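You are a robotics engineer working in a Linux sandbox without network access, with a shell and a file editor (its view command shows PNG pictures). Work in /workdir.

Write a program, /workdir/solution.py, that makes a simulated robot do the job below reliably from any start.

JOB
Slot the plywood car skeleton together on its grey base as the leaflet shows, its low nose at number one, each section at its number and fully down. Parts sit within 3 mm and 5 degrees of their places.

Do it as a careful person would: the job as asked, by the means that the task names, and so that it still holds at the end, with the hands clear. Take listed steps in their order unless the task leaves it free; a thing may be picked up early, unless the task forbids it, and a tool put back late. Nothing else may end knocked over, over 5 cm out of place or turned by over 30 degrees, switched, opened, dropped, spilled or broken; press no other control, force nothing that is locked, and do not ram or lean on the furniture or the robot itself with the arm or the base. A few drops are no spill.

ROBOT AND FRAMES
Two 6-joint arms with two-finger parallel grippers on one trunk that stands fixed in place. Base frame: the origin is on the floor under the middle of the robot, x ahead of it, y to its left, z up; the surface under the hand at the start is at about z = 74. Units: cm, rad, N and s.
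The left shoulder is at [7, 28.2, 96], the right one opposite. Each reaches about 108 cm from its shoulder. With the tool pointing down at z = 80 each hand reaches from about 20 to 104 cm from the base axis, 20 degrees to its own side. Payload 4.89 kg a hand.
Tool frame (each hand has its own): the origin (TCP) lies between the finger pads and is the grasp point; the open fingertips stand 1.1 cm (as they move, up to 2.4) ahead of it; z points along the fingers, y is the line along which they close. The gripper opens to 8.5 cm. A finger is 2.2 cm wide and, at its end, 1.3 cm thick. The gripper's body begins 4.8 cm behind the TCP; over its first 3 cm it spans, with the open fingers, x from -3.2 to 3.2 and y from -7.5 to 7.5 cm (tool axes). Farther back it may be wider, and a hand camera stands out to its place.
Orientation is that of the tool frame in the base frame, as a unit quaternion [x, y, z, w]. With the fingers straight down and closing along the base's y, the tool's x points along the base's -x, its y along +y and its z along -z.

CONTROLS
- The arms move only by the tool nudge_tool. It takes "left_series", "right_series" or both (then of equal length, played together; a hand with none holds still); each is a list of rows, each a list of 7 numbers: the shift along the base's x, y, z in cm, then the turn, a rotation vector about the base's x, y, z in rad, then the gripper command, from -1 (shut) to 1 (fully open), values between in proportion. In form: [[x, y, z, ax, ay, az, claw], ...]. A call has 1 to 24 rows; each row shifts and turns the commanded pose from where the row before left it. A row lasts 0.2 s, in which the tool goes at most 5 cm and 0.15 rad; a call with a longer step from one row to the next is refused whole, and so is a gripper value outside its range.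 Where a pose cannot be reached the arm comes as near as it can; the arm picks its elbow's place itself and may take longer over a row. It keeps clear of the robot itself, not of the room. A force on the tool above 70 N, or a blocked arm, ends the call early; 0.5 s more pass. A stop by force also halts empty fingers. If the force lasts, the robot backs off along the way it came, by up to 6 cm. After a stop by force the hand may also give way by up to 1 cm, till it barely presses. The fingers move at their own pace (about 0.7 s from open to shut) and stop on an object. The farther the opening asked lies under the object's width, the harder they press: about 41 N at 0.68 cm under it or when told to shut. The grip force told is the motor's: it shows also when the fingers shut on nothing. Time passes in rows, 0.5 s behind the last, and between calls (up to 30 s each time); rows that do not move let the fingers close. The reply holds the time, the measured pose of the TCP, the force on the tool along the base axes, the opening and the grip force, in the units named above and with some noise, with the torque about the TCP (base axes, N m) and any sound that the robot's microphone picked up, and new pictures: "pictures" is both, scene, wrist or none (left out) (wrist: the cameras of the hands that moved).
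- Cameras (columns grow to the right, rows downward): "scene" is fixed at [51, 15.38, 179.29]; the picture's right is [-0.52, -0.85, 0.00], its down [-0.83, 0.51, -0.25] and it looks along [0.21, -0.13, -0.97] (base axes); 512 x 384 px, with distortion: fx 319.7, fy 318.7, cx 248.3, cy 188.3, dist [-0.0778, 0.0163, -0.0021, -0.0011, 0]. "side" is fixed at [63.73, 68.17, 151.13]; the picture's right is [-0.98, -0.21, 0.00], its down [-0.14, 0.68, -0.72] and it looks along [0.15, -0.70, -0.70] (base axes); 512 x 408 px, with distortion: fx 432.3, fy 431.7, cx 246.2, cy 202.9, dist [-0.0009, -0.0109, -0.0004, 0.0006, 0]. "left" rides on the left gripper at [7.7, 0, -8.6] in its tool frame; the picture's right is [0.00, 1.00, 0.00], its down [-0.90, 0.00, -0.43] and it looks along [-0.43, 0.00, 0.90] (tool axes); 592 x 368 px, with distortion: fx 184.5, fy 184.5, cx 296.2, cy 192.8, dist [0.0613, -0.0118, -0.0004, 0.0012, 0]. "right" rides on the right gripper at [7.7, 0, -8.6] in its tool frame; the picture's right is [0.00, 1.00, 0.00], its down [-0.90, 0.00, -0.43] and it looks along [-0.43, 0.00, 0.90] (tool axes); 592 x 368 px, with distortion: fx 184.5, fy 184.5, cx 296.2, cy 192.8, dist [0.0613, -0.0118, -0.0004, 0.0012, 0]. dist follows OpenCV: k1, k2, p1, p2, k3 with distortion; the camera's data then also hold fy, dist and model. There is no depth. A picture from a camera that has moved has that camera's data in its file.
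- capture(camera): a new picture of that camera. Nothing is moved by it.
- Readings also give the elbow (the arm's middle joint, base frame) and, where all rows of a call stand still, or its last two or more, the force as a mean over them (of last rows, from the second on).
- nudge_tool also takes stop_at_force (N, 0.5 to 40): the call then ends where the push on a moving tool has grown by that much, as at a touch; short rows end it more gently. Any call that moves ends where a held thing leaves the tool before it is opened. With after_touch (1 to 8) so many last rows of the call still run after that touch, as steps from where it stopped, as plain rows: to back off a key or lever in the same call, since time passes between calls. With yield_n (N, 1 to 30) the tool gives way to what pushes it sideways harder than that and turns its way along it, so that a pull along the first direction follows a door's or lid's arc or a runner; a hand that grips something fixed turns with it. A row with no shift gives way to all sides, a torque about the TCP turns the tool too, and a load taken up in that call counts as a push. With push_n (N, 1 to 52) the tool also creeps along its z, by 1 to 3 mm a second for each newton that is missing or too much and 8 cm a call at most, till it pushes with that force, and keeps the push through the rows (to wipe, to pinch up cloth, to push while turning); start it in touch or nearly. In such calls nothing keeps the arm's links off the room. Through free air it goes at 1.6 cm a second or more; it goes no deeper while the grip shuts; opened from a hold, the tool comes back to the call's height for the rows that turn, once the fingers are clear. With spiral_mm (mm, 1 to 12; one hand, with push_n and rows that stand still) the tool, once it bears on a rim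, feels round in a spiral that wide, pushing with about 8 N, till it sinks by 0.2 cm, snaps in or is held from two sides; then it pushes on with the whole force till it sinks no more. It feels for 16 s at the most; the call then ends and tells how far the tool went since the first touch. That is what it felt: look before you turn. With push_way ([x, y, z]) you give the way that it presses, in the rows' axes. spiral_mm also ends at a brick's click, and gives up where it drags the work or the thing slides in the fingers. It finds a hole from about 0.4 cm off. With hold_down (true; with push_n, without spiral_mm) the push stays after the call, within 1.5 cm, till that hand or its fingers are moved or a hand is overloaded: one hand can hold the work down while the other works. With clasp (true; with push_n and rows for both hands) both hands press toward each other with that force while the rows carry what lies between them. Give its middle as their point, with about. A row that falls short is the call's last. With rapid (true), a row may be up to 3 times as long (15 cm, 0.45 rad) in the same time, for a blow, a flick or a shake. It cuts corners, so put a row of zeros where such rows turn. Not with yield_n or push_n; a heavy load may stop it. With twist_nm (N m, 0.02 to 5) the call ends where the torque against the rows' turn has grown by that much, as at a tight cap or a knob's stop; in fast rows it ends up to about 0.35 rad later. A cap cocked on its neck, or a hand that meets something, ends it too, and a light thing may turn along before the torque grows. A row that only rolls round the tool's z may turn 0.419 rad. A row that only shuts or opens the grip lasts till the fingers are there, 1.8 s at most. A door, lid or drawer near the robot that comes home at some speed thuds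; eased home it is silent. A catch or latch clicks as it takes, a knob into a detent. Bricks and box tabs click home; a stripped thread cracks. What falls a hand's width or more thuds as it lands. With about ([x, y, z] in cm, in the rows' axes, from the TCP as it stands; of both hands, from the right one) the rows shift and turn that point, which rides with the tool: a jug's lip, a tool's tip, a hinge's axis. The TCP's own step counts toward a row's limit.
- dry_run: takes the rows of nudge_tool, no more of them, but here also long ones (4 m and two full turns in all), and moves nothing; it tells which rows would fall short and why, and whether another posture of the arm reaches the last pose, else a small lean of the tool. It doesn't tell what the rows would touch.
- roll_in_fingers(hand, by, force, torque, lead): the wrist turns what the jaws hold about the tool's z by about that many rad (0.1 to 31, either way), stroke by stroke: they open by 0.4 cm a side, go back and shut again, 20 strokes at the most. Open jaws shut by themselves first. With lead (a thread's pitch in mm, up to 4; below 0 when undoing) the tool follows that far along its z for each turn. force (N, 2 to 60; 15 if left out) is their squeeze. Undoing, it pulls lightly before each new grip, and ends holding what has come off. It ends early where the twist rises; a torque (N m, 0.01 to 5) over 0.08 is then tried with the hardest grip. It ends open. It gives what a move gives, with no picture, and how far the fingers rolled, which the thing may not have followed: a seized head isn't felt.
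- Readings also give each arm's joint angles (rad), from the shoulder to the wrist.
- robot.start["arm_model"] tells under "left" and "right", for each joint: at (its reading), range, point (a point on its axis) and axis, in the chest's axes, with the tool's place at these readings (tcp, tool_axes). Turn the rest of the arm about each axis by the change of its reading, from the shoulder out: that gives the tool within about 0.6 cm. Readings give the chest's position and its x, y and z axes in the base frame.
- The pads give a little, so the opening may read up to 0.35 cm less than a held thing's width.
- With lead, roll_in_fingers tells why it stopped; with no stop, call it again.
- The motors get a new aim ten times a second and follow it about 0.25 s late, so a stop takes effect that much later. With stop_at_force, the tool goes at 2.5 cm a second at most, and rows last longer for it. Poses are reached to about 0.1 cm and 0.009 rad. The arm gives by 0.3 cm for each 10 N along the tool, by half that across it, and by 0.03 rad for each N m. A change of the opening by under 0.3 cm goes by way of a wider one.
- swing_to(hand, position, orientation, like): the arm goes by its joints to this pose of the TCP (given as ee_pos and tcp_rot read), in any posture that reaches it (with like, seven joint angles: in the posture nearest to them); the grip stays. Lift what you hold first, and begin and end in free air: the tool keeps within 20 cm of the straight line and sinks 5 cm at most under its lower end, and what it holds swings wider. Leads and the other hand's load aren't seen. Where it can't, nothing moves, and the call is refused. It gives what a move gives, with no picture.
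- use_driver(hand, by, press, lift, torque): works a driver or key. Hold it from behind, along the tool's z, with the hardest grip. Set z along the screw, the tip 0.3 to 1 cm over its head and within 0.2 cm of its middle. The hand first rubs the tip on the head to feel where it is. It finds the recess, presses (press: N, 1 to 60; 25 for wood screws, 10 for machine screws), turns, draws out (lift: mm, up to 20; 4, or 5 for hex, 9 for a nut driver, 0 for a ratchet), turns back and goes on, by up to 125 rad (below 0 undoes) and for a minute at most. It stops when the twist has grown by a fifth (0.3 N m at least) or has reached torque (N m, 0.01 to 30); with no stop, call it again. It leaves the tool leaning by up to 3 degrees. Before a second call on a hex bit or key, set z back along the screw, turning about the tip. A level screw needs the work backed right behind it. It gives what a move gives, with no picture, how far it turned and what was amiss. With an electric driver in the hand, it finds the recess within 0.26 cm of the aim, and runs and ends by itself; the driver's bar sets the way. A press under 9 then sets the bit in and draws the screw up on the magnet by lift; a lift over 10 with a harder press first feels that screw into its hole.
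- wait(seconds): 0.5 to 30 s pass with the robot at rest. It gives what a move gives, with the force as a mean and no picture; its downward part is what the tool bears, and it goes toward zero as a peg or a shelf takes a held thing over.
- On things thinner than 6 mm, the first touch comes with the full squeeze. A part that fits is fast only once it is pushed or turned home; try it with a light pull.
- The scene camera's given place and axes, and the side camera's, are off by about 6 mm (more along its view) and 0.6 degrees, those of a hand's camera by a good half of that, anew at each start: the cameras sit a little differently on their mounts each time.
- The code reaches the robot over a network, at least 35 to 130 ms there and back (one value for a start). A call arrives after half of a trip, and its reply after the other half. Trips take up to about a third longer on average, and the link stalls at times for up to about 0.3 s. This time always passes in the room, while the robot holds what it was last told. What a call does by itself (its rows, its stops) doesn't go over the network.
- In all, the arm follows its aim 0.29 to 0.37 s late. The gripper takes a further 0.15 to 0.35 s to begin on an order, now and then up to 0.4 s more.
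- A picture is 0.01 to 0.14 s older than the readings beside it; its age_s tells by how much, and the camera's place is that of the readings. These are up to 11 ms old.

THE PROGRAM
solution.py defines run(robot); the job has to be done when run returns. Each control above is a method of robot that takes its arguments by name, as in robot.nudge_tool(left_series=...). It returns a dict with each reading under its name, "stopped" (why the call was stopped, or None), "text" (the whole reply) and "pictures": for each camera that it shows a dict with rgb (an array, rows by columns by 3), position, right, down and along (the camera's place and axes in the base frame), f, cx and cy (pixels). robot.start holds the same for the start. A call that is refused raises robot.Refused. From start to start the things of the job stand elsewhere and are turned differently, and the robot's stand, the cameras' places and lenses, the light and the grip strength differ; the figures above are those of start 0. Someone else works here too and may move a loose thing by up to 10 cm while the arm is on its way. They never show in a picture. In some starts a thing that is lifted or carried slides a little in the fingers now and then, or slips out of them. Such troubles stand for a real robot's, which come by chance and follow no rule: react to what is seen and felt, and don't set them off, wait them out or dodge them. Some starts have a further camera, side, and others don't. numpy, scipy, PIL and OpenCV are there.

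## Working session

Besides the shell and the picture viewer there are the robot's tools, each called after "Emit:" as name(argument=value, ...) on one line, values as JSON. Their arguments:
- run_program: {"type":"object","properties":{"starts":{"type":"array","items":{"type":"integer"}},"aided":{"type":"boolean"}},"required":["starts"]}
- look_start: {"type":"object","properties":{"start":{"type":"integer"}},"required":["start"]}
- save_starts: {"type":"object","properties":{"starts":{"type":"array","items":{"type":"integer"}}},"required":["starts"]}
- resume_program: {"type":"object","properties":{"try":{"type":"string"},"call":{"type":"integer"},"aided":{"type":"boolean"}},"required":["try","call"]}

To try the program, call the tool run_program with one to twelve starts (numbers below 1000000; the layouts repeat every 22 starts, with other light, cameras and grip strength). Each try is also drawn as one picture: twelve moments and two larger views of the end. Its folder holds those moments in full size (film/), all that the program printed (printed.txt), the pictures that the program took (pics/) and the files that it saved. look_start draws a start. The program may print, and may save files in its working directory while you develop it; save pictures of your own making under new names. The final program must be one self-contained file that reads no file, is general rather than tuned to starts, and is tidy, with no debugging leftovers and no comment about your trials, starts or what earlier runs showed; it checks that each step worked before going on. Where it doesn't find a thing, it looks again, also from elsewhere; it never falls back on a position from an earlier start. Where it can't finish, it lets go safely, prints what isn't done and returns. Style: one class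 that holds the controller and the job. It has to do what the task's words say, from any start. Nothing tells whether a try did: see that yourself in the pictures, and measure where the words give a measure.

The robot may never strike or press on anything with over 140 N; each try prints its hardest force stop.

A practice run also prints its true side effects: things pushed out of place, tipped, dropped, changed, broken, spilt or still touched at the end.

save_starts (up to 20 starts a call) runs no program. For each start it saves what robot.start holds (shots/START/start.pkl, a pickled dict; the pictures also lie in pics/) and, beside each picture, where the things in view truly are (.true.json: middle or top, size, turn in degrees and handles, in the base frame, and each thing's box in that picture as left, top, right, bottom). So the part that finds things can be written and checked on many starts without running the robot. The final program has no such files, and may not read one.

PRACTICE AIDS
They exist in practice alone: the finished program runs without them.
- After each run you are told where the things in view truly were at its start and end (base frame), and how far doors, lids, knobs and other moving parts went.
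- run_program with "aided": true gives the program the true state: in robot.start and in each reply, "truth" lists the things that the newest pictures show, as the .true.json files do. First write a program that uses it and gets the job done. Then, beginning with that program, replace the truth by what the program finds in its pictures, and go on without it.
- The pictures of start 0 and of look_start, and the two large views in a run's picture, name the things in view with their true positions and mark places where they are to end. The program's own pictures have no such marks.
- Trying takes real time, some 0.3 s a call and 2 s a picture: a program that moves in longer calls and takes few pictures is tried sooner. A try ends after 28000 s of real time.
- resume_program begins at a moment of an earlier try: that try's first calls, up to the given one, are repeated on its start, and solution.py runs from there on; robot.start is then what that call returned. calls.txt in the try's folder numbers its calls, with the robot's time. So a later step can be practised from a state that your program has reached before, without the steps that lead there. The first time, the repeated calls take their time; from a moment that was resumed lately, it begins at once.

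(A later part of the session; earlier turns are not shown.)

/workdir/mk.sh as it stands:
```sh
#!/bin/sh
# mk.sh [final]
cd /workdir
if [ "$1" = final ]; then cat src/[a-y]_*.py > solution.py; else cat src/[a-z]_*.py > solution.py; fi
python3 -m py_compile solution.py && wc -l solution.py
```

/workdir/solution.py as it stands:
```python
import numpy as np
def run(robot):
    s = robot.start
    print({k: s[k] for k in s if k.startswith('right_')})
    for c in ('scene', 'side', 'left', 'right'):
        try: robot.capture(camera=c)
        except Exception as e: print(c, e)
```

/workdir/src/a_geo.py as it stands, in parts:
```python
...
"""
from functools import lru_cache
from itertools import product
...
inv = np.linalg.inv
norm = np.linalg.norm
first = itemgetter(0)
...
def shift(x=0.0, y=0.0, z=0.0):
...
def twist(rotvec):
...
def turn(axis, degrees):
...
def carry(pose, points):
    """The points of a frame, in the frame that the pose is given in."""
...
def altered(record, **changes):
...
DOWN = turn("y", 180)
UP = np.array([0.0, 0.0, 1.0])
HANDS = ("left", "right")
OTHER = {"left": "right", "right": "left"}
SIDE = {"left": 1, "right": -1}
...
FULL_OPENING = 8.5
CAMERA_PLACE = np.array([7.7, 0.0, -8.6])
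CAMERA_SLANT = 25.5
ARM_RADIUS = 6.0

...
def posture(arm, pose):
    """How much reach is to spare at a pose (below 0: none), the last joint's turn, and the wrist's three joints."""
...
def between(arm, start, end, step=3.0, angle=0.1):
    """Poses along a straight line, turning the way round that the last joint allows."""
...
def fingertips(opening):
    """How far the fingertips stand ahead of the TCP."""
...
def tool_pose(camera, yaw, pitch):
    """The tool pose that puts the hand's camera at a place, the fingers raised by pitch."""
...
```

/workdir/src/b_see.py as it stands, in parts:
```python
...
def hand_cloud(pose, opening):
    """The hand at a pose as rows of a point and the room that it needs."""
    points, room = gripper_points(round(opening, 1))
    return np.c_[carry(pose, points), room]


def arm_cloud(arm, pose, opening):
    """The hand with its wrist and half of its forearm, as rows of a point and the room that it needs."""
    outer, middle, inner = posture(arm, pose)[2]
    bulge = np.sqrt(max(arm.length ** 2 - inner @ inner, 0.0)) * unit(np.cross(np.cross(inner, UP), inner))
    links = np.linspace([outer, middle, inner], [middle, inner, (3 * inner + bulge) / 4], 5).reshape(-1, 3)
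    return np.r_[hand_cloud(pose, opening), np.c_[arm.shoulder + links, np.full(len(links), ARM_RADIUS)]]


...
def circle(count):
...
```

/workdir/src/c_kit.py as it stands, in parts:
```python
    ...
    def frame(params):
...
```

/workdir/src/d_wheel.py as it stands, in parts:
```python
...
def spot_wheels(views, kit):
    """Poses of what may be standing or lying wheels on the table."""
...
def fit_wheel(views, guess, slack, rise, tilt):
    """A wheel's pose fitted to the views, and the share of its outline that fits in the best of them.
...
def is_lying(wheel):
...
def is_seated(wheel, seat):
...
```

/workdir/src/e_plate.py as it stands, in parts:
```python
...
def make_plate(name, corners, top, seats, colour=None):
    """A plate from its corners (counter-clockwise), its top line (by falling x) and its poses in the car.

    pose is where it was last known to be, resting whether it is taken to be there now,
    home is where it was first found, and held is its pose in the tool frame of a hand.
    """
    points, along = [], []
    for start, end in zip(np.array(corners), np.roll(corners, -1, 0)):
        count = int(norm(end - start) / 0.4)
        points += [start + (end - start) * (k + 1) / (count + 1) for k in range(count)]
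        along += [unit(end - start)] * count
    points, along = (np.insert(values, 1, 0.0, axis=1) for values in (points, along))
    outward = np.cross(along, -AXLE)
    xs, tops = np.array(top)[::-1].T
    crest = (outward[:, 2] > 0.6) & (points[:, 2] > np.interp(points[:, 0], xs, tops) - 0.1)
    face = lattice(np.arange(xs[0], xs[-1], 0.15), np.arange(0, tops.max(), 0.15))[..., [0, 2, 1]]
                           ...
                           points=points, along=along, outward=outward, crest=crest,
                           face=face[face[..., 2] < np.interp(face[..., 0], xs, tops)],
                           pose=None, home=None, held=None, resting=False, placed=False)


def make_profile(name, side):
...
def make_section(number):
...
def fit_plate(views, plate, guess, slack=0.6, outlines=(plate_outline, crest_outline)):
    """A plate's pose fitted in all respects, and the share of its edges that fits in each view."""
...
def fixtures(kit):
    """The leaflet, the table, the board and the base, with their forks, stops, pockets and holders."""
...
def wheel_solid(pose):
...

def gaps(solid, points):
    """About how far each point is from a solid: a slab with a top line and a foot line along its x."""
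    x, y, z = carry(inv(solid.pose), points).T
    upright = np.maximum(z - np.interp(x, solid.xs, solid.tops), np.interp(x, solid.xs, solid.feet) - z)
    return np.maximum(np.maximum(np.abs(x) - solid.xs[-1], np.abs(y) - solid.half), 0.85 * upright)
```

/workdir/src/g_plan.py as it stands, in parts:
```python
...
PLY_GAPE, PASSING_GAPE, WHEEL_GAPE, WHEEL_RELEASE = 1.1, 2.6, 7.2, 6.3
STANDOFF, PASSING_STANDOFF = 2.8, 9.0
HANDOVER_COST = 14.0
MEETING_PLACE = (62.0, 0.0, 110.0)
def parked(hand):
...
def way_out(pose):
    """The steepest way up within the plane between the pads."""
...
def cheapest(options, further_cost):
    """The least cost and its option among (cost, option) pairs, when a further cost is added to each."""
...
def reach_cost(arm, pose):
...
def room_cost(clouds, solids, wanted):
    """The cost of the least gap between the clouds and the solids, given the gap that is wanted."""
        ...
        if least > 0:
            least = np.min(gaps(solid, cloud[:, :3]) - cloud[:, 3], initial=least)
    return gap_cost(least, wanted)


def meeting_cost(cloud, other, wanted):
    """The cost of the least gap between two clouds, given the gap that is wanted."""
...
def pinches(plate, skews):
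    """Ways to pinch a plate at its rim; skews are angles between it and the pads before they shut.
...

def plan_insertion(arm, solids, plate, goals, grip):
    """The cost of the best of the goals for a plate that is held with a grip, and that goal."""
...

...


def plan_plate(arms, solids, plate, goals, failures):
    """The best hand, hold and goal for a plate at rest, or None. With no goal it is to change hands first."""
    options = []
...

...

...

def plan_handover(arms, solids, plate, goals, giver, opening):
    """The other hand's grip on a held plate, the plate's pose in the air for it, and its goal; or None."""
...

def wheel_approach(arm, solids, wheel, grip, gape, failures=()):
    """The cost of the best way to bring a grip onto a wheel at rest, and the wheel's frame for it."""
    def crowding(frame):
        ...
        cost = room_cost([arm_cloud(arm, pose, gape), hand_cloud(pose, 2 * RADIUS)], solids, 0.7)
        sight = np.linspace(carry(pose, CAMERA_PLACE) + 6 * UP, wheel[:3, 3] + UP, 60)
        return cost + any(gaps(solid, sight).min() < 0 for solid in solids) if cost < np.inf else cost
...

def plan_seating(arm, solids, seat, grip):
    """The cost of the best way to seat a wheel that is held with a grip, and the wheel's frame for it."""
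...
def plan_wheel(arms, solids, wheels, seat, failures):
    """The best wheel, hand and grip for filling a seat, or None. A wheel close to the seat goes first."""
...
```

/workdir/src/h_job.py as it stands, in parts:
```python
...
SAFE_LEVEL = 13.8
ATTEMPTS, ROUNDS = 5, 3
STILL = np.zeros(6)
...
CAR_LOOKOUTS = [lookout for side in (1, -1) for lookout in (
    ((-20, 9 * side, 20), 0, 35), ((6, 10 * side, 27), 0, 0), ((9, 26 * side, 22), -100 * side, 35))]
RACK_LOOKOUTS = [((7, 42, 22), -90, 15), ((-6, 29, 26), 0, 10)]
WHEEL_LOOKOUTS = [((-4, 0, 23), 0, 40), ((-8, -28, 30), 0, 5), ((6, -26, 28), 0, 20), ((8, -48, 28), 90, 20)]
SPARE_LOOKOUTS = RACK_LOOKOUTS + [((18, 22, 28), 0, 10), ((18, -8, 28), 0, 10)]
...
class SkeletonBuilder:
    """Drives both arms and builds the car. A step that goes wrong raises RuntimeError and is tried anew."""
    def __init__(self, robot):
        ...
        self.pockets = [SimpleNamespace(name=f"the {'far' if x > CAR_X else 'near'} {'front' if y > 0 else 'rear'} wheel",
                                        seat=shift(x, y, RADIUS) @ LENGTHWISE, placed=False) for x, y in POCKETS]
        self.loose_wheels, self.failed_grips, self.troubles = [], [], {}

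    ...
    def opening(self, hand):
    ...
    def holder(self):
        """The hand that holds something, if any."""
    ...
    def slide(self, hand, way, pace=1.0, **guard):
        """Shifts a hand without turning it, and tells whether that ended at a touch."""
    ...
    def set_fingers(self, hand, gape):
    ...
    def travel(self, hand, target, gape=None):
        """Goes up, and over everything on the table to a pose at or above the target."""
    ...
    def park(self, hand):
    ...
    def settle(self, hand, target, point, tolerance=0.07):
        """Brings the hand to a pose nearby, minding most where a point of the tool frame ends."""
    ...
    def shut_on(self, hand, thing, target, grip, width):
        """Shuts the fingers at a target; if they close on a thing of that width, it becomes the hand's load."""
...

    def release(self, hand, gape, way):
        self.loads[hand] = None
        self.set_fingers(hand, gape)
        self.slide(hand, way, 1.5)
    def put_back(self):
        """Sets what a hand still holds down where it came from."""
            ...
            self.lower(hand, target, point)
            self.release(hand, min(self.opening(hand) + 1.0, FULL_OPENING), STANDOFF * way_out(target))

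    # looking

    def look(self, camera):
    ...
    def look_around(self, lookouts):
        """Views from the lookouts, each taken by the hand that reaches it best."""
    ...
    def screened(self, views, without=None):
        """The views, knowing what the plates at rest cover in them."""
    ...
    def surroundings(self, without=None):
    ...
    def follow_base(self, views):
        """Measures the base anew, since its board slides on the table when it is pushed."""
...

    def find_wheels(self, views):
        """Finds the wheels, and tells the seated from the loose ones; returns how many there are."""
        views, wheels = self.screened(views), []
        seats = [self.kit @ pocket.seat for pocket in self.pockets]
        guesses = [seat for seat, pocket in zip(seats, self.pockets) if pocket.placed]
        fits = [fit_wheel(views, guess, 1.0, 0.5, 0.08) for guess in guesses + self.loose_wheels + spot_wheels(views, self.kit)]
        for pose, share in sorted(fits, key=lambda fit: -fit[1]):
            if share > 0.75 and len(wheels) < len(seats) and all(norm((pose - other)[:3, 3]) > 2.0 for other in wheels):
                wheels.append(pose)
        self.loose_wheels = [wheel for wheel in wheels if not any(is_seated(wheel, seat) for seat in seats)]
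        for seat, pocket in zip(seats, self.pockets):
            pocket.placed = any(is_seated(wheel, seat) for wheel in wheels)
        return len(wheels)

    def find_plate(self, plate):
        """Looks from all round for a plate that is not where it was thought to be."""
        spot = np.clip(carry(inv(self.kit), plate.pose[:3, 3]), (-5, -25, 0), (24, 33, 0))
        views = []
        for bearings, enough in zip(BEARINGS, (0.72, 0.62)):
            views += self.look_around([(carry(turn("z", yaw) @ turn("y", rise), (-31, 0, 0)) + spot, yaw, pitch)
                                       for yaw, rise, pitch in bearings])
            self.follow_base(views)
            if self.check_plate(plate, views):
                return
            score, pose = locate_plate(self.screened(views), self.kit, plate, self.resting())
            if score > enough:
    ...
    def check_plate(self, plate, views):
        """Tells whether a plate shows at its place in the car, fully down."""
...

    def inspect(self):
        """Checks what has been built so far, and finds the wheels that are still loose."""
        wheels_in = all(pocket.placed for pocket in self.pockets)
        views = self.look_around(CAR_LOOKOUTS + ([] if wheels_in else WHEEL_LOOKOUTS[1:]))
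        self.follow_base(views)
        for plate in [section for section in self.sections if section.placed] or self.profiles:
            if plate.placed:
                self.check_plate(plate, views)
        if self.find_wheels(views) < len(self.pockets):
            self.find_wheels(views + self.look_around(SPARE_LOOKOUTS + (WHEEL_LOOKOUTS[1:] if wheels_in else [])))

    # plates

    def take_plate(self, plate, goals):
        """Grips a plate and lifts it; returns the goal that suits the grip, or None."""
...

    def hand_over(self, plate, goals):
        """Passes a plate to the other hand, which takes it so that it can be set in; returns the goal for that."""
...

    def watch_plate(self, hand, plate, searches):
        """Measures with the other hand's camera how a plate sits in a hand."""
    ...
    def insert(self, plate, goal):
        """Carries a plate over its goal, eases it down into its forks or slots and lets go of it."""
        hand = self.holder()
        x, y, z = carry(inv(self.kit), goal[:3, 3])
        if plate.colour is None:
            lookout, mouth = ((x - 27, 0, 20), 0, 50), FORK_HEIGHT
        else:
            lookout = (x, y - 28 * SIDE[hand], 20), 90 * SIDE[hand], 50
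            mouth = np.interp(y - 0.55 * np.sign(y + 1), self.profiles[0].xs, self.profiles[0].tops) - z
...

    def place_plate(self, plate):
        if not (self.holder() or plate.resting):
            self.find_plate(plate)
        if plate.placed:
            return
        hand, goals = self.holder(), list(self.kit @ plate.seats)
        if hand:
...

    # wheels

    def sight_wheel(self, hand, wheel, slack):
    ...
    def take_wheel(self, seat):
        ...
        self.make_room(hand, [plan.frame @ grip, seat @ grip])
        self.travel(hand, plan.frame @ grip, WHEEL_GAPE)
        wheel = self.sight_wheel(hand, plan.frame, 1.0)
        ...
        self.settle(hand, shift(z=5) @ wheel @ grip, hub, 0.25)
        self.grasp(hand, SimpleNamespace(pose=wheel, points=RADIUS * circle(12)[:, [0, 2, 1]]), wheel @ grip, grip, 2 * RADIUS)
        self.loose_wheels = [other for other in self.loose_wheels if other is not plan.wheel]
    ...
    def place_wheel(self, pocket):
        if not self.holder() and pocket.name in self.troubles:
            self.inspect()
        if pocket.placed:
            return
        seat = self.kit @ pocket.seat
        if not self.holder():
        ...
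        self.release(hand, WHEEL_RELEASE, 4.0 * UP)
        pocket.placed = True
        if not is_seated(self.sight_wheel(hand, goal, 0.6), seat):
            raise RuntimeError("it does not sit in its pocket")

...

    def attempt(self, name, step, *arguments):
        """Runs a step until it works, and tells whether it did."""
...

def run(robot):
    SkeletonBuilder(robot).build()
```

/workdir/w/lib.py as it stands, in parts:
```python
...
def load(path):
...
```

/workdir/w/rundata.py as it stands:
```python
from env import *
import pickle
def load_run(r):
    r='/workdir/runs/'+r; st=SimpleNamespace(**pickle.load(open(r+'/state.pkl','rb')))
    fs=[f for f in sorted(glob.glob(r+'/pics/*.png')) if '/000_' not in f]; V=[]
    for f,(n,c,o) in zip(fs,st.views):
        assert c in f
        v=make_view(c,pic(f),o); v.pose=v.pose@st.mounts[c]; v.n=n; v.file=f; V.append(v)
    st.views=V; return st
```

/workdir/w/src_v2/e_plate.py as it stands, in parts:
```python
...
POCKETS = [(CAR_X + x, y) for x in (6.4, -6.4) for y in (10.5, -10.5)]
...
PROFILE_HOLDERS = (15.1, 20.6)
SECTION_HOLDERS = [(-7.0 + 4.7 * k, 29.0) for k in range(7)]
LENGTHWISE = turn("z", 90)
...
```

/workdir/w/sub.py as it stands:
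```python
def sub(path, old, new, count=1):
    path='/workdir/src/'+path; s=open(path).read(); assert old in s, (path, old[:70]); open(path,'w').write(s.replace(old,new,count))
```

```bash
cd /workdir/w; cp -r ../src src_v3a; cat > e1.py <<'E'
from sub import sub
sub('a_geo.py','ARM_RADIUS = 6.0','ARM_RADIUS = 7.0')
sub('e_plate.py','''def gaps(solid, points):
    """About how far each point is from a solid: a slab with a top line and a foot line along its x."""
    x, y, z = carry(inv(solid.pose), points).T
    upright = np.maximum(z - np.interp(x, solid.xs, solid.tops), np.interp(x, solid.xs, solid.feet) - z)
    return np.maximum(np.maximum(np.abs(x) - solid.xs[-1], np.abs(y) - solid.half), 0.85 * upright)''',
'''def gaps(solid, cloud):
    """About how far each ball of a cloud is from a solid: a slab with a top line and a foot line along its x."""
    (x, y, z), radius = carry(inv(solid.pose), cloud[:, :3]).T, cloud[:, 3]
    over = np.min([z - radius * np.cos(angle) - np.interp(x + radius * np.sin(angle), solid.xs, solid.tops)
                   for angle in (-1.0, -0.5, 0.0, 0.5, 1.0)], axis=0)
    upright = np.maximum(over, np.interp(x, solid.xs, solid.feet) - z - radius)
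    return np.maximum(np.maximum(np.abs(x) - solid.xs[-1], np.abs(y) - solid.half) - radius, 0.85 * upright)''')
sub('g_plan.py','np.min(gaps(solid, cloud[:, :3]) - cloud[:, 3], initial=least)','gaps(solid, cloud).min(initial=least)')
sub('g_plan.py','sight = np.linspace(carry(pose, CAMERA_PLACE) + 6 * UP, wheel[:3, 3] + UP, 60)','sight = np.linspace((*carry(pose, CAMERA_PLACE) + 6 * UP, 0), (*wheel[:3, 3] + UP, 0), 60)')
sub('b_see.py','"""The hand at a pose as rows of a point and the room that it needs."""','"""The hand at a pose as a cloud of balls: rows of a centre and a radius."""')
sub('b_see.py','"""The hand with its wrist and half of its forearm, as rows of a point and the room that it needs."""','"""The hand with its wrist and half of its forearm, as a cloud of balls."""')
sub('h_job.py','''ATTEMPTS, ROUNDS = 5, 3''','''MOST_SETBACKS, MOST_STEPS = 8, 70''')
sub('h_job.py','((9, 26 * side, 22), -100 * side, 35))]','((19, 19 * side, 23), -130 * side, 0))]')
s=open('/workdir/src/h_job.py').read()
a=s.index('    def find_wheels('); b=s.index('    def find_plate(')
s=s[:a]+'''    def find_wheels(self, views):
        """Finds the seated and the loose wheels; returns how many are accounted for.

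        A wheel that was seen seated counts as gone only if its pocket looks empty and a loose one too many shows.
        """
        views, emptied = self.screened(views), []
        for pocket in self.pockets:
            pose, share = fit_wheel(views, self.kit @ pocket.seat, 0.6, 0.3, 0.02)
            if share > 0.55 and is_seated(pose, self.kit @ pocket.seat):
                pocket.placed = True
            elif pocket.placed:
                emptied.append((share, pocket))
        seated = [self.kit @ pocket.seat for pocket in self.pockets if pocket.placed]
        fits = [fit_wheel(views, guess, 1.0, 0.5, 0.08) for guess in self.loose_wheels + spot_wheels(views, self.kit)]
        wheels = []
        for pose, share in sorted(fits, key=lambda fit: -fit[1]):
            if share > 0.75 and all(norm((pose - other)[:3, 3]) > 1.2 for other in seated + wheels):
                wheels.append(pose)
        for _, pocket in sorted(emptied, key=first)[:max(len(seated + wheels) - len(self.pockets), 0)]:
            pocket.placed = False
        empty = sum(not pocket.placed for pocket in self.pockets)
        self.loose_wheels = wheels[:empty]
        return len(self.pockets) - empty + len(self.loose_wheels)

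'''+s[b:]
a=s.index('    def inspect('); b=s.index('    # plates')
s=s[:a]+'''    def inspect(self):
        """Checks what has been built so far, and finds the wheels that are still loose."""
        wheels_in = all(pocket.placed for pocket in self.pockets)
        views = self.look_around(CAR_LOOKOUTS + ([] if wheels_in else WHEEL_LOOKOUTS[1:]))
        self.follow_base(views)
        for profile in self.profiles:
            if profile.placed and not self.sections[0].placed:
                self.check_plate(profile, views)
        if self.find_wheels(views) < len(self.pockets):
            self.find_wheels(views + self.look_around(SPARE_LOOKOUTS + (WHEEL_LOOKOUTS[1:] if wheels_in else [])))
        self.in_doubt = False

'''+s[b:]
s=s.replace('''    def place_plate(self, plate):
        if not (self.holder() or plate.resting):
            self.find_plate(plate)
        if plate.placed:
            return
''','''    def place_plate(self, plate):
''')
s=s.replace('''        if not self.holder() and pocket.name in self.troubles:
            self.inspect()
        if pocket.placed:
            return
''','')
s=s.replace('''        pocket.placed = True
        if not is_seated(self.sight_wheel(hand, goal, 0.6), seat):
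''','''        pocket.placed = is_seated(self.sight_wheel(hand, goal, 0.6), seat)
        if not pocket.placed:
''')
a=s.index('    def attempt('); b=s.index('def run(robot)')
s=s[:a]+'''    def attempt(self, step, *arguments):
        """Runs a step; returns what went wrong in it, or None."""
        try:
            step(*arguments)
        except (RuntimeError, self.robot.Refused) as setback:
            self.in_doubt = True
            return str(setback)

    def persist(self, step, *arguments):
        """Runs a step until it works, a few times at the most, and tells whether it did."""
        return any(self.attempt(step, *arguments) is None for _ in range(3))

    def advance(self, stage, part):
        """Does the next thing that a part needs. The car is looked over after a setback, and between the stages."""
        if self.holder() and len(part.setbacks) % 3 == 0:
            self.put_back()
        elif not self.holder() and stage is not self.pockets and not part.resting:
            self.find_plate(part)
        elif not self.holder() and self.in_doubt:
            self.inspect()
        else:
            self.place_wheel(part) if stage is self.pockets else self.place_plate(part)
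            self.in_doubt = all(each.placed for each in stage)

    def unfinished(self):
        """The parts that are not in place, each with its stage, in the leaflet's order."""
        return [(stage, part) for stage in (self.profiles, self.pockets, self.sections) for part in stage if not part.placed]

    def assemble(self):
        for _ in range(MOST_STEPS):
            if not self.unfinished():
                return
            stage, part = self.unfinished()[0]
            if setback := self.attempt(self.advance, stage, part):
                part.setbacks.append(setback)
                if len(part.setbacks) == MOST_SETBACKS:
                    return

    def build(self):
        if self.persist(self.survey):
            self.assemble()
        else:
            print("The base was not found.")
        self.persist(self.put_back)
        for hand in HANDS:
            self.persist(self.park, hand)
        for _, part in self.unfinished():
            print(f"Not done: {part.name} is not in place.", *(f"Last try: {last}." for last in part.setbacks[-1:]))


'''+s[b:]
s=s.replace("@ LENGTHWISE, placed=False) for x, y in POCKETS]","@ LENGTHWISE, placed=False, setbacks=[])\n                        for x, y in POCKETS]")
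s=s.replace("self.loose_wheels, self.failed_grips, self.troubles = [], [], {}","self.loose_wheels, self.failed_grips, self.in_doubt = [], [], False")
open('/workdir/src/h_job.py','w').write(s)
sub('e_plate.py','resting=False, placed=False)','resting=False, placed=False, setbacks=[])')
E
python3 e1.py; cd ..; ./mk.sh; cat src/zz_drops.txt; cat > w/t_a4.py <<'E'
from rundata import *
st=SimpleNamespace(**pickle.load(open('/workdir/runs/016_start11/state.pkl','rb')))
arms=st.arms
for x,y in ((72,-9.5),(72,10.5),(77,-4.5),(77,10.5)):
    kit=shift(x,y,76)
    print(x,y,[ [round(posture(arms[h],kit@tool_pose(*l))[0]) for h in HANDS] for l in CAR_LOOKOUTS])
    b=SimpleNamespace(); profs=[make_profile('a',1),make_profile('b',-1)]; secs=[make_section(n) for n in range(1,8)]
    for p,hx in zip(profs,PROFILE_HOLDERS): p.pose=kit@shift(hx,0,BOARD)@LENGTHWISE
    for s,k in zip(secs,(1,3,6,4,5,2,0)): s.pose=kit@shift(*SECTION_HOLDERS[k],BOARD)@LENGTHWISE
    seated=[]
    for p in profs+secs:
        if p is secs[0]:
            for name,w in (('flat27',kit@shift(27,-8.6,-1.3)@turn('x',90)),('flat3',kit@shift(3,-36,-1.3)@turn('x',90)),('flat30',kit@shift(30.3,-20.3,-1.3)@turn('x',90)),('up',kit@shift(28.5,-1.8,.7)@turn('z',-120))):
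                o=[]
                for q in POCKETS:
                    pl=plan_wheel(arms,fixtures(kit)+profs+secs,[w],kit@shift(*q,RADIUS)@LENGTHWISE,[])
                    o.append(None if pl is None else (pl.hand[0],pl.kind[2],(pl.frame@pl.grip)[:3,2].round(1).tolist()))
                print('    ',name,o)
            seated=[wheel_solid(kit@shift(*q,RADIUS)@LENGTHWISE) for q in POCKETS]
        t=time.time(); pl=plan_plate(arms,fixtures(kit)+seated+[o for o in profs+secs if o is not p],p,list(kit@p.seats),[])
        print('  ',p.name,pl.hand,round(pl.cost,1),'HANDOVER' if pl.goal is None else '',f'{time.time()-t:.1f}s',end=';')
        p.pose=kit@p.seats[0]
    print()
E
cd w; python3 t_a4.py
```

```text
1719 solution.py

# ---- dev: practise recovery by opening the fingers on the way
_DROP = {}; _RNG = [None]
_travel = SkeletonBuilder.travel
def _travel_drop(b, hand, target, gape=None):
    load = b.loads[hand]; name = getattr(load, 'name', 'wheel')
    if not load or _DROP.get(name, 0) <= 0: return _travel(b, hand, target, gape)
    _DROP[name] -= 1
    arm, start = b.arms[hand], b.pose(hand)
    top = b.raised(hand, start)
    way = [within_reach(arm, p) for p in between(arm, start, top, 3.0)]
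    n0 = len(way)
    way += [b.raised(hand, p) for p in between(arm, top, b.raised(hand, target), 3.0, 0.14)]
    poses = [start] + way + [way[-1]] * 2
    steps = [np.append(e[:3, 3] - s[:3, 3], rotvec(e @ inv(s))) for s, e in zip(poses, poses[1:])]
    steps = [st / c for st in steps for c in [int(max(norm(st[:3]) / 4.95, norm(st[3:]) / 0.148)) + 1] for _ in range(c)]
    k = _RNG[0].integers(max(n0 - 2, 0), len(steps) - 2)
    g = min((b.opening(hand) + 0.6) / 4.25 - 1, 1)
    rows = [list(map(float, st)) + [-1.0 if i < k else float(g)] for i, st in enumerate(steps[:k + 5])]
    _log('   DROP', name, k, n0, len(steps))
    for f in range(0, len(rows), 24): b.readings = b.robot.nudge_tool(**{hand + '_series': rows[f:f + 24]})
    b.play(hand, [STILL] * 6)
SkeletonBuilder.travel = _travel_drop
def _build(b):
    rng = _RNG[0] = np.random.default_rng(int(abs(b.readings['left_ee_pos'][0]) * 1000) + _SEED)
    _DROP.clear()
    profiles = [(b.place_plate, p) for p in b.profiles]
    b.attempt('the survey', b.survey)
    if _MODE == 'A':
        for p in b.profiles: _DROP[p.name] = 1
        b.complete(profiles)
    else:
        b.complete(profiles)
        _DROP['wheel'] = 2
        if _MODE == 'B': b.complete(profiles + [(b.place_wheel, p) for p in b.pockets])
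        picks = [b.sections[i] for i in sorted(rng.permutation(7)[:2 if _MODE == 'B' else 4])]
        for p in picks: _DROP[p.name] = 1
        for p in picks:
            if not b.attempt(p.name, b.place_plate, p): b.attempt('letting go', b.put_back)
    for h in HANDS: b.park(h)
    b.look('scene')
    print([p.name for p in b.profiles + b.pockets + b.sections if p.placed])
SkeletonBuilder.build = _build
72 -9.5 [[26, 26], [0, -1], [2, -2], [16, 16], [-11, 6], [-12, 8]]
   a right 0.5  0.7s;   b right 1.7  0.7s;     flat27 [None, None, None, None]
     flat3 [None, None, ('r', 9, [0.0, 0.8, -0.6]), ('r', 9, [0.0, 0.8, -0.6])]
     flat30 [None, None, ('r', 9, [0.7, 0.4, -0.6]), ('r', 9, [0.7, 0.4, -0.6])]
     up [('r', 29, [0.3, 0.2, -0.9]), ('r', 31, [0.4, -0.0, -0.9]), ('r', 29, [0.3, 0.2, -0.9]), ('r', 13, [0.4, -0.0, -0.9])]
   section 1 left 0.0  0.9s;   section 2 left 0.0  0.8s;   section 3 left 0.4  0.7s;   section 4 left 0.0  0.7s;   section 5 left 0.4  0.7s;   section 6 left 1.8  2.4s;   section 7 left 3.5  5.8s;
72 10.5 [[15, 15], [7, -11], [8, -13], [26, 26], [0, -1], [-1, 1]]
   a left 0.5  0.7s;   b left 1.7  0.7s;     flat27 [None, None, None, None]
     flat3 [None, None, ('r', 9, [0.0, 0.8, -0.6]), ('r', 9, [0.0, 0.8, -0.6])]
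     flat30 [None, None, ('r', 9, [0.5, 0.6, -0.6]), ('r', 9, [0.5, 0.6, -0.6])]
     up [('l', 33, [0.4, -0.2, -0.9]), ('l', 31, [0.4, -0.0, -0.9]), ('l', 15, [0.4, -0.2, -0.9]), ('l', 15, [0.4, -0.2, -0.9])]
   section 1 left 0.0  0.7s;   section 2 left 0.0  0.7s;   section 3 left 0.0  0.6s;   section 4 left 0.0  0.6s;   section 5 left 0.4  0.8s;   section 6 left 0.4  1.3s;   section 7 left 3.5  6.4s;
77 -4.5 [[27, 23], [-3, -7], [-1, -8], [17, 23], [-12, 0], [-13, 2]]
   a right 1.7  0.7s;   b right 3.3  0.6s;     flat27 [None, None, None, None]
     flat3 [None, None, ('r', 9, [0.0, 0.8, -0.6]), ('r', 9, [0.0, 0.8, -0.6])]
     flat30 [None, None, ('r', 9, [0.7, 0.4, -0.6]), ('r', 9, [0.7, 0.4, -0.6])]
     up [None, None, None, None]
   section 1 left 0.0  0.8s;   section 2 left 0.0  0.7s;   section 3 left 7.4  0.9s;   section 4 left 0.0  0.6s;   section 5 left 0.8  0.7s;   section 6 left 1.8  1.9s;   section 7 left 3.5  4.9s;
77 10.5 [[20, 12], [2, -15], [3, -17], [27, 25], [-5, -5], [-5, -3]]
   a left 1.3  0.7s;   b left 2.9  0.6s;     flat27 [None, None, None, None]
     flat3 [None, None, ('r', 9, [0.0, 0.8, -0.6]), ('r', 9, [0.0, 0.8, -0.6])]
     flat30 [None, None, ('r', 9, [0.7, 0.4, -0.6]), ('r', 9, [0.7, 0.4, -0.6])]
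     up [None, None, None, None]
   section 1 left 0.0  0.7s;   section 2 left 0.0  0.6s;   section 3 left 9.4  1.6s;   section 4 left 0.0  0.6s;   section 5 left 0.4  0.8s;   section 6 left 0.4  1.2s;   section 7 left 3.5  5.4s;
```

```bash
cd /workdir/w; cat > e2.py <<'E'
from sub import sub
s=open('/workdir/src/g_plan.py').read()
a=s.index('def plan_insertion('); b=s.index('def plan_plate(')
s=s[:a]+'''def plan_insertion(solids, plate, goals, arm, grip):
    """The cost of the best of the goals for a plate that is held with a grip, and that goal."""
    def crowding(goal):
        return room_cost([arm_cloud(arm, goal @ grip, PLY_GAPE)], [altered(plate, pose=goal)] + solids, 0.35)

    return cheapest([(reach_cost(arm, goal @ grip), goal) for goal in goals], crowding)


'''+s[b:]
a=s.index('def plan_handover('); b=s.index('def wheel_approach(')
s=s[:a]+'''def plate_passes(plate):
    """Ways for a hand to take a plate from the other one."""
    return [altered(hold, gape=PASSING_GAPE) for hold in pinches(plate, (0,)) if hold.grip[2, 2] < -0.4]


def wheel_holds(lying):
    """Ways to take a wheel across its tread; grip is the tool's pose in its frame."""
    def hold(cost, grip):
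        return SimpleNamespace(cost=cost, grip=grip, width=2 * RADIUS, gape=WHEEL_GAPE)

    for flip in (90, -90):
        straight = turn("z", flip) @ DOWN
        if lying:
            for pitch, side in product(range(40, 91, 10), (1, -1)):
                leaning = turn("x", side * pitch) @ straight
                corners = carry(leaning, [(x, 0, fingertips(2 * RADIUS)) for x in (1.1, -1.1)])
                lowest = corners[np.argmax(side * corners[:, 1])]
                yield hold(1 + (90 - pitch) / 40, shift(*(0.5 * side * AXLE - lowest * (0, 1, pitch < 65))) @ leaning)
        else:
            for pitch, back in product(range(-40, 41, 10), (0.4, 1.1)):
                yield hold(abs(pitch) / 25 + back, turn("x", pitch) @ straight @ shift(z=-back))


def wheel_passes():
    """Ways for a hand to take a wheel from the other one."""
    return [altered(hold, grip=turn("y", roll) @ hold.grip) for hold in wheel_holds(False) for roll in range(0, 360, 45)]


'''+s[b:]
a=s.index('def plan_seating(')
s=s[:a]+'''def plan_seating(solids, seat, arm, grip):
    """The cost of the best way to seat a wheel that is held with a grip, and the wheel's frame for it."""
    upright = turn("y", np.degrees(np.arctan2(grip[0, 2], -grip[2, 2])))
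    return min((wheel_approach(arm, solids, seat @ turn("z", flip) @ upright, grip, WHEEL_RELEASE) for flip in (0, 180)),
               key=first)


def plan_wheel(arms, solids, wheels, seat, failures):
    """The best wheel, hand and hold for filling a seat, or None. A wheel close to the seat goes first."""
    holds = {lying: list(wheel_holds(lying)) for lying in (False, True)}

    @lru_cache
    def seating(hand, lying, index):
        return plan_seating(solids, seat, arms[hand], holds[lying][index].grip)[0]

    @lru_cache
    def passing(hand):
        options = [(hold.cost, index) for index, hold in enumerate(holds[False])]
        return HANDOVER_COST + cheapest(options, lambda index: seating(OTHER[hand], False, index))[0]

    def complete(plan):
        cost = min(seating(plan.hand, is_lying(plan.wheel), plan.index), passing(plan.hand))
        if cost == np.inf:
            return cost
        others = [wheel_solid(wheel) for wheel in wheels if wheel is not plan.wheel]
        picking, plan.frame = wheel_approach(arms[plan.hand], solids + others, plan.wheel, plan.grip, plan.gape, failures)
        return picking + cost

    options = []
    for wheel, hand in product(wheels, HANDS):
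        distance = norm(wheel[:2, 3] - seat[:2, 3])
        far = np.interp(distance, (0, 8, 16, 100), (0, 1, 8, 9)) + max(0.0, -SIDE[hand] * wheel[1, 3]) / 50
        options += [(hold.cost + far, altered(hold, wheel=wheel, hand=hand, index=index))
                    for index, hold in enumerate(holds[is_lying(wheel)])]
    return cheapest(options, complete)[1]


def plan_handover(arms, giver, opening, thing, holds, placing):
    """The other hand's hold on a held thing, with the thing's pose in the air for it and its goal; or None.

    placing(arm, grip) gives the cost of putting the thing in its place with a grip, and the goal for that.
    """
    taker, giving = OTHER[giver], inv(thing.held)
    holding = hand_cloud(giving, opening + LETTING_GO)

    def suitability(hold):
        cost = meeting_cost(holding, hand_cloud(hold.grip, hold.gape), 2.0)
        if cost == np.inf:
            return cost
        setting, hold.goal = placing(arms[taker], hold.grip)
        return cost + setting

    plan = cheapest([(hold.cost + 6 * (hold.grip[:3, 2] @ giving[:3, 2]) ** 2, hold) for hold in holds], suitability)[1]
    if plan is None:
        return None
    grips, openings = {giver: giving, taker: plan.grip}, {giver: FULL_OPENING, taker: plan.gape}

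    def crowding(pose):
        cost, outline = 0.0, np.c_[carry(pose, thing.points), np.zeros(len(thing.points))]
        for hand, still in OTHER.items():
            obstacles = np.r_[arm_cloud(arms[still], pose @ grips[still], openings[still])[::-3], outline]
            way = between(arms[hand], parked(hand), pose @ grips[hand] @ shift(z=-PASSING_STANDOFF), 8.0, 0.4)
            cost += max(meeting_cost(arm_cloud(arms[hand], step, openings[hand])[::-3], obstacles, 5.0)
                        + reach_cost(arms[hand], step) for step in way)
        links = [arm_cloud(arms[hand], pose @ grips[hand], openings[hand]) for hand in HANDS]
        return cost + meeting_cost(*(cloud[cloud[:, 3] == ARM_RADIUS] for cloud in links), 10.0)

    middle = shift(*-(giving + plan.grip)[:3, 3] / 2)
    poses = [shift(*MEETING_PLACE) @ twist(vector) @ middle for vector in Rotation.random(3000, 0).as_rotvec()]
    plan.pose = cheapest([(sum(reach_cost(arms[hand], tool) + 4 * (1 + tool[2, 2]) ** 2 + 4 * SIDE[hand] * tool[1, 2] + 4
                               for hand in HANDS for tool in [pose @ grips[hand]]), pose)
                          for pose in poses if all((pose @ grip)[2, 2] < 0 for grip in grips.values())], crowding)[1]
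    return None if plan.pose is None else plan
'''
s=s.replace('''STANDOFF, PASSING_STANDOFF = 2.8, 9.0''','''STANDOFF, PASSING_STANDOFF, LETTING_GO = 2.8, 9.0, 1.2''')
open('/workdir/src/g_plan.py','w').write(s)
sub('a_geo.py','from functools import lru_cache','from functools import lru_cache, partial')

s=open('/workdir/src/h_job.py').read()
a=s.index('    def hand_over('); b=s.index('    def watch_plate(')
s=s[:a]+s[b:]
s=s.replace('''    # looking
''','''    def hand_over(self, holds, placing, measure):
        """Passes the load to the other hand, which takes it so that it can be set in; returns the goal for that.

        measure(views, guess, slack) gives the load's pose as the views show it, and how well they do.
        """
        giver = self.holder()
        taker, thing = OTHER[giver], self.loads[giver]
        plan = plan_handover(self.arms, giver, self.opening(giver), thing, holds, placing)
        if plan is None:
            raise RuntimeError("it cannot be set in as it is held")
        self.park(taker)
        self.travel(giver, plan.pose @ inv(thing.held))
        self.travel(taker, plan.pose @ plan.grip @ shift(z=-PASSING_STANDOFF), plan.gape)
        pose = self.pose(giver) @ thing.held
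        for advance, slack in ((0.0, 1.5), (4.0, 0.6)):
            pose, share = measure([self.look(camera) for camera in (*HANDS, "scene")], pose, slack)
            target = pose @ plan.grip
            self.settle(taker, target @ shift(z=-4.0), (0, 0, fingertips(plan.width)), 0.2)
            if np.max(share) < 0.45 or self.slide(taker, advance * target[:3, 2], 0.5, stop_at_force=5):
                break
        else:
            if self.shut_on(taker, thing, target, plan.grip, plan.width):
                self.release(giver, self.opening(giver) + LETTING_GO, -PASSING_STANDOFF * self.pose(giver)[:3, 2])
                self.park(giver)
                return plan.goal
        self.release(taker, plan.gape, -PASSING_STANDOFF * self.pose(taker)[:3, 2])
        raise RuntimeError("the other hand could not take it")

    # looking
''')
a=s.index('    def place_plate('); b=s.index('    # wheels')
s=s[:a]+'''    def place_plate(self, plate):
        hand, goals = self.holder(), list(self.kit @ plate.seats)
        placing = partial(plan_insertion, self.surroundings(plate), plate, goals)
        goal = placing(self.arms[hand], inv(plate.held))[1] if hand else self.take_plate(plate, goals)
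        if goal is None:
            goal = self.hand_over(plate_passes(plate), placing, lambda views, *guess: fit_plate(views, plate, *guess))
            plate.origin = self.kit @ plate.home
        self.insert(plate, goal)
        if not self.check_plate(plate, [self.look(hand) for hand in HANDS]):
            raise RuntimeError("it does not sit in its place")

'''+s[b:]
s=s.replace('''        hand = self.holder()
        wheel = self.loads[hand]
        goal = plan_seating(self.arms[hand], self.surroundings(), seat, inv(wheel.held))[1]
        if goal is None:
            raise RuntimeError("it cannot be seated as it is held")
''','''        wheel, placing = self.loads[self.holder()], partial(plan_seating, self.surroundings(), seat)
        goal = placing(self.arms[self.holder()], inv(wheel.held))[1]
        if goal is None:
            goal = self.hand_over(wheel_passes(), placing, partial(fit_wheel, rise=0.8, tilt=0.15))
            wheel.origin = shift(*(wheel.origin - goal)[:3, 3] + RADIUS * UP) @ goal
        hand = self.holder()
''')
s=s.replace('''    def release(self, hand, gape, way):
        self.loads[hand] = None
        self.set_fingers(hand, gape)''','''    def release(self, hand, gape, way):
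        self.loads[hand] = None
        self.set_fingers(hand, min(gape, FULL_OPENING))''')
s=s.replace('min(self.opening(hand) + 1.0, FULL_OPENING), STANDOFF * way_out(target))','self.opening(hand) + LETTING_GO, STANDOFF * way_out(target))')
s=s.replace('plan.frame @ grip, WHEEL_GAPE)','plan.frame @ grip, plan.gape)').replace('wheel @ grip, grip, 2 * RADIUS)','wheel @ grip, grip, plan.width)')
open('/workdir/src/h_job.py','w').write(s)
E
python3 e2.py; cd ..; ./mk.sh; cat > w/t_a5.py <<'E'
from rundata import *
st=SimpleNamespace(**pickle.load(open('/workdir/runs/016_start11/state.pkl','rb')))
arms=st.arms
for h in list(wheel_holds(True))[:12:2]: print(h.cost,h.grip[:3,3],h.grip[:3,2], carry(h.grip,[(x,0,fingertips(5.4)) for x in (1.1,-1.1)]).round(2).tolist())
for x,y in ((72,-9.5),(72,10.5)):
    kit=shift(x,y,76)
    profs=[make_profile('a',1),make_profile('b',-1)]; secs=[make_section(n) for n in range(1,8)]
    for p in profs: p.pose=kit@p.seats[0]
    for s,k in zip(secs,(1,3,6,4,5,2,0)): s.pose=kit@shift(*SECTION_HOLDERS[k],BOARD)@LENGTHWISE
    sol=fixtures(kit)+profs+secs
    for name,w in (('flat27',kit@shift(27.2,-8.6,-1.3)@turn('x',90)),('flat3',kit@shift(3,-36,-1.3)@turn('x',90)),('flat12',kit@shift(13,2,-0.5)@turn('x',90))):
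        for q in POCKETS:
            t=time.time(); seat=kit@shift(*q,RADIUS)@LENGTHWISE
            pl=plan_wheel(arms,sol,[w],seat,[]); print(x,y,name,q,f'{time.time()-t:.1f}s',end=' ')
            if pl is None: print(None); continue
            print(pl.hand,pl.index,(pl.frame@pl.grip)[:3,2].round(1),end=' ')
            placing=partial(plan_seating,sol,seat)
            if placing(arms[pl.hand],pl.grip)[1] is not None: print('direct'); continue
            t=time.time(); th=SimpleNamespace(held=inv(pl.grip),points=RADIUS*circle(12)[:,[0,2,1]])
            h=plan_handover(arms,pl.hand,5.35,th,wheel_passes(),placing)
            print(f'{time.time()-t:.1f}s',None if h is None else ('giver',(h.pose@pl.grip)[:3,2].round(1),'taker',(h.pose@h.grip)[:3,2].round(1),'seat',(h.goal@h.grip)[:3,2].round(1),'gap',np.min(cdist(hand_cloud(pl.grip,6.5)[:,:3],hand_cloud(h.grip,7.2)[:,:3])).round(1)))
E
cd w; python3 t_a5.py
```

```text
1751 solution.py
2.25 [ 0.    -1.629  0.825] [ 0.     0.643 -0.766] [[-0.0, -1.19, -1.41], [0.0, 0.5, 0.0]]
2.0 [ 0.    -1.74   0.443] [ 0.     0.766 -0.643] [[-0.0, -0.91, -1.69], [0.0, 0.5, 0.0]]
1.75 [ 0.    -1.783  0.048] [ 0.     0.866 -0.5  ] [[-0.0, -0.6, -1.91], [0.0, 0.5, 0.0]]
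1.5 [ 0.    -1.756  0.   ] [ 0.     0.94  -0.342] [[-0.0, -0.25, -1.72], [0.0, 0.5, 0.35]]
1.25 [ 0.    -1.661  0.   ] [ 0.     0.985 -0.174] [[-0.0, 0.12, -1.43], [0.0, 0.5, 0.74]]
1.0 [ 0.    -1.501  0.   ] [0. 1. 0.] [[-0.0, 0.5, -1.1], [0.0, 0.5, 1.1]]
72 -9.5 flat27 (7.4, 10.5) 0.5s right 7 [ 0.3 -0.1 -0.9] 3.0s ('giver', array([ 0.3,  0.7, -0.7]), 'taker', array([-0. , -0.8, -0.6]), 'seat', array([-0.2,  0. , -1. ]), 'gap', np.float64(1.6))
72 -9.5 flat27 (7.4, -10.5) 1.1s None
72 -9.5 flat27 (-5.4, 10.5) 0.5s right 5 [ 0.3  0.4 -0.9] direct
72 -9.5 flat27 (-5.4, -10.5) 1.1s right 5 [ 0.3  0.4 -0.9] direct
72 -9.5 flat3 (7.4, 10.5) 1.5s right 11 [ 0.  0. -1.] 3.2s ('giver', array([ 0.2,  0.7, -0.7]), 'taker', array([-0. , -0.8, -0.6]), 'seat', array([-0.2,  0. , -1. ]), 'gap', np.float64(1.6))
72 -9.5 flat3 (7.4, -10.5) 1.1s None
72 -9.5 flat3 (-5.4, 10.5) 1.4s right 5 [ 0.   0.5 -0.9] direct
72 -9.5 flat3 (-5.4, -10.5) 2.0s right 15 [ 0.   0.6 -0.8] direct
72 -9.5 flat12 (7.4, 10.5) 0.8s right 11 [-0. -0. -1.] 3.2s ('giver', array([ 0.2,  0.7, -0.7]), 'taker', array([-0. , -0.8, -0.6]), 'seat', array([-0.2,  0. , -1. ]), 'gap', np.float64(1.6))
72 -9.5 flat12 (7.4, -10.5) 1.3s left 21 [ 0.2  0.  -1. ] 3.5s ('giver', array([ 0. , -0.8, -0.6]), 'taker', array([-0.2,  0.8, -0.6]), 'seat', array([-0.3,  0. , -0.9]), 'gap', np.float64(1.8))
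72 -9.5 flat12 (-5.4, 10.5) 0.8s right 11 [-0. -0. -1.] 3.3s ('giver', array([ 0.2,  0.7, -0.7]), 'taker', array([-0. , -0.8, -0.6]), 'seat', array([ 0.2, -0. , -1. ]), 'gap', np.float64(1.6))
72 -9.5 flat12 (-5.4, -10.5) 1.3s right 11 [-0. -0. -1.] 3.5s ('giver', array([-0.1,  0.9, -0.4]), 'taker', array([ 0.3, -0.7, -0.6]), 'seat', array([ 0.5, -0. , -0.9]), 'gap', np.float64(2.2))
72 10.5 flat27 (7.4, 10.5) 0.7s right 17 [ 0.4  0.2 -0.9] 3.0s ('giver', array([ 0.1,  0.7, -0.7]), 'taker', array([ 0. , -0.9, -0.5]), 'seat', array([-0.3,  0. , -0.9]), 'gap', np.float64(1.8))
72 10.5 flat27 (7.4, -10.5) 1.9s right 17 [ 0.4  0.2 -0.9] 3.7s ('giver', array([ 0.1,  0.7, -0.7]), 'taker', array([-0.1, -0.8, -0.6]), 'seat', array([-0.2,  0. , -1. ]), 'gap', np.float64(1.6))
72 10.5 flat27 (-5.4, 10.5) 0.5s right 17 [ 0.4  0.2 -0.9] 3.2s ('giver', array([ 0.1,  0.7, -0.7]), 'taker', array([-0.1, -0.8, -0.6]), 'seat', array([ 0.2, -0. , -1. ]), 'gap', np.float64(1.6))
72 10.5 flat27 (-5.4, -10.5) 1.2s right 17 [ 0.4  0.2 -0.9] 3.4s ('giver', array([ 0.1,  0.8, -0.6]), 'taker', array([-0.1, -0.9, -0.5]), 'seat', array([ 0.5, -0. , -0.9]), 'gap', np.float64(2.2))
72 10.5 flat3 (7.4, 10.5) 1.8s right 11 [ 0.  0. -1.] 3.2s ('giver', array([ 0.2,  0.7, -0.7]), 'taker', array([-0. , -0.8, -0.6]), 'seat', array([-0.2,  0. , -1. ]), 'gap', np.float64(1.6))
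72 10.5 flat3 (7.4, -10.5) 3.0s right 11 [ 0.  0. -1.] 4.3s ('giver', array([ 0.2,  0.7, -0.7]), 'taker', array([-0. , -0.8, -0.6]), 'seat', array([-0.2,  0. , -1. ]), 'gap', np.float64(1.6))
72 10.5 flat3 (-5.4, 10.5) 1.7s right 5 [ 0.   0.5 -0.9] direct
72 10.5 flat3 (-5.4, -10.5) 2.4s right 5 [ 0.   0.5 -0.9] direct
72 10.5 flat12 (7.4, 10.5) 0.7s right 21 [ 0.2  0.  -1. ] 3.4s ('giver', array([ 0. ,  0.7, -0.7]), 'taker', array([-0. , -0.8, -0.6]), 'seat', array([-0.2,  0. , -1. ]), 'gap', np.float64(1.6))
72 10.5 flat12 (7.4, -10.5) 2.2s left 11 [-0. -0. -1.] 4.1s ('giver', array([-0.1, -0.8, -0.6]), 'taker', array([ 0. ,  0.7, -0.7]), 'seat', array([-0.2,  0. , -1. ]), 'gap', np.float64(1.6))
72 10.5 flat12 (-5.4, 10.5) 0.8s left 11 [-0. -0. -1.] 3.0s ('giver', array([-0.1, -0.8, -0.6]), 'taker', array([ 0. ,  0.7, -0.7]), 'seat', array([ 0.2, -0. , -1. ]), 'gap', np.float64(1.6))
72 10.5 flat12 (-5.4, -10.5) 1.5s left 11 [-0. -0. -1.] 3.7s ('giver', array([ 0.1, -0.8, -0.5]), 'taker', array([-0. ,  0.9, -0.5]), 'seat', array([ 0.5, -0. , -0.9]), 'gap', np.float64(2.2))
```

```bash
cd /workdir/w; python3 - <<'E'
from sub import sub
sub('g_plan.py','hold(1 + (90 - pitch) / 40, ','hold(1 + min(pitch - 35, 90 - pitch) / 20,\n                           ')
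s=open('/workdir/src/zz_drops.txt').read()
a=s.index('def _build(b):')
s=s[:a]+'''_unf = SkeletonBuilder.unfinished; _bld = SkeletonBuilder.build
def _build(b):
    rng = _RNG[0] = np.random.default_rng(int(abs(b.readings['left_ee_pos'][0]) * 1000) + _SEED)
    _DROP.clear(); keep = 13
    if _MODE == 'A':
        keep = 2
        for p in b.profiles: _DROP[p.name] = 1
    elif _MODE == 'B':
        keep = 6; _DROP['wheel'] = 2
    elif _MODE == 'C':
        for i in rng.permutation(7)[:2]: _DROP[b.sections[i].name] = 1
    names = [p.name for p in (b.profiles + b.pockets + b.sections)[:keep]]
    SkeletonBuilder.unfinished = lambda s: [x for x in _unf(s) if x[1].name in names]
    _bld(b); b.look('scene')
SkeletonBuilder.build = _build
'''
open('/workdir/src/zz_drops.txt','w').write(s)
E
cd ..; ./mk.sh; python3 -m pyflakes solution.py 2>&1 | head; df -h /workdir | tail -1; du -sh runs
```

```text
1752 solution.py
python3.13: No module named pyflakes
/dev/vda        252G  2.9G   79G   4% /
1.4G	runs
```

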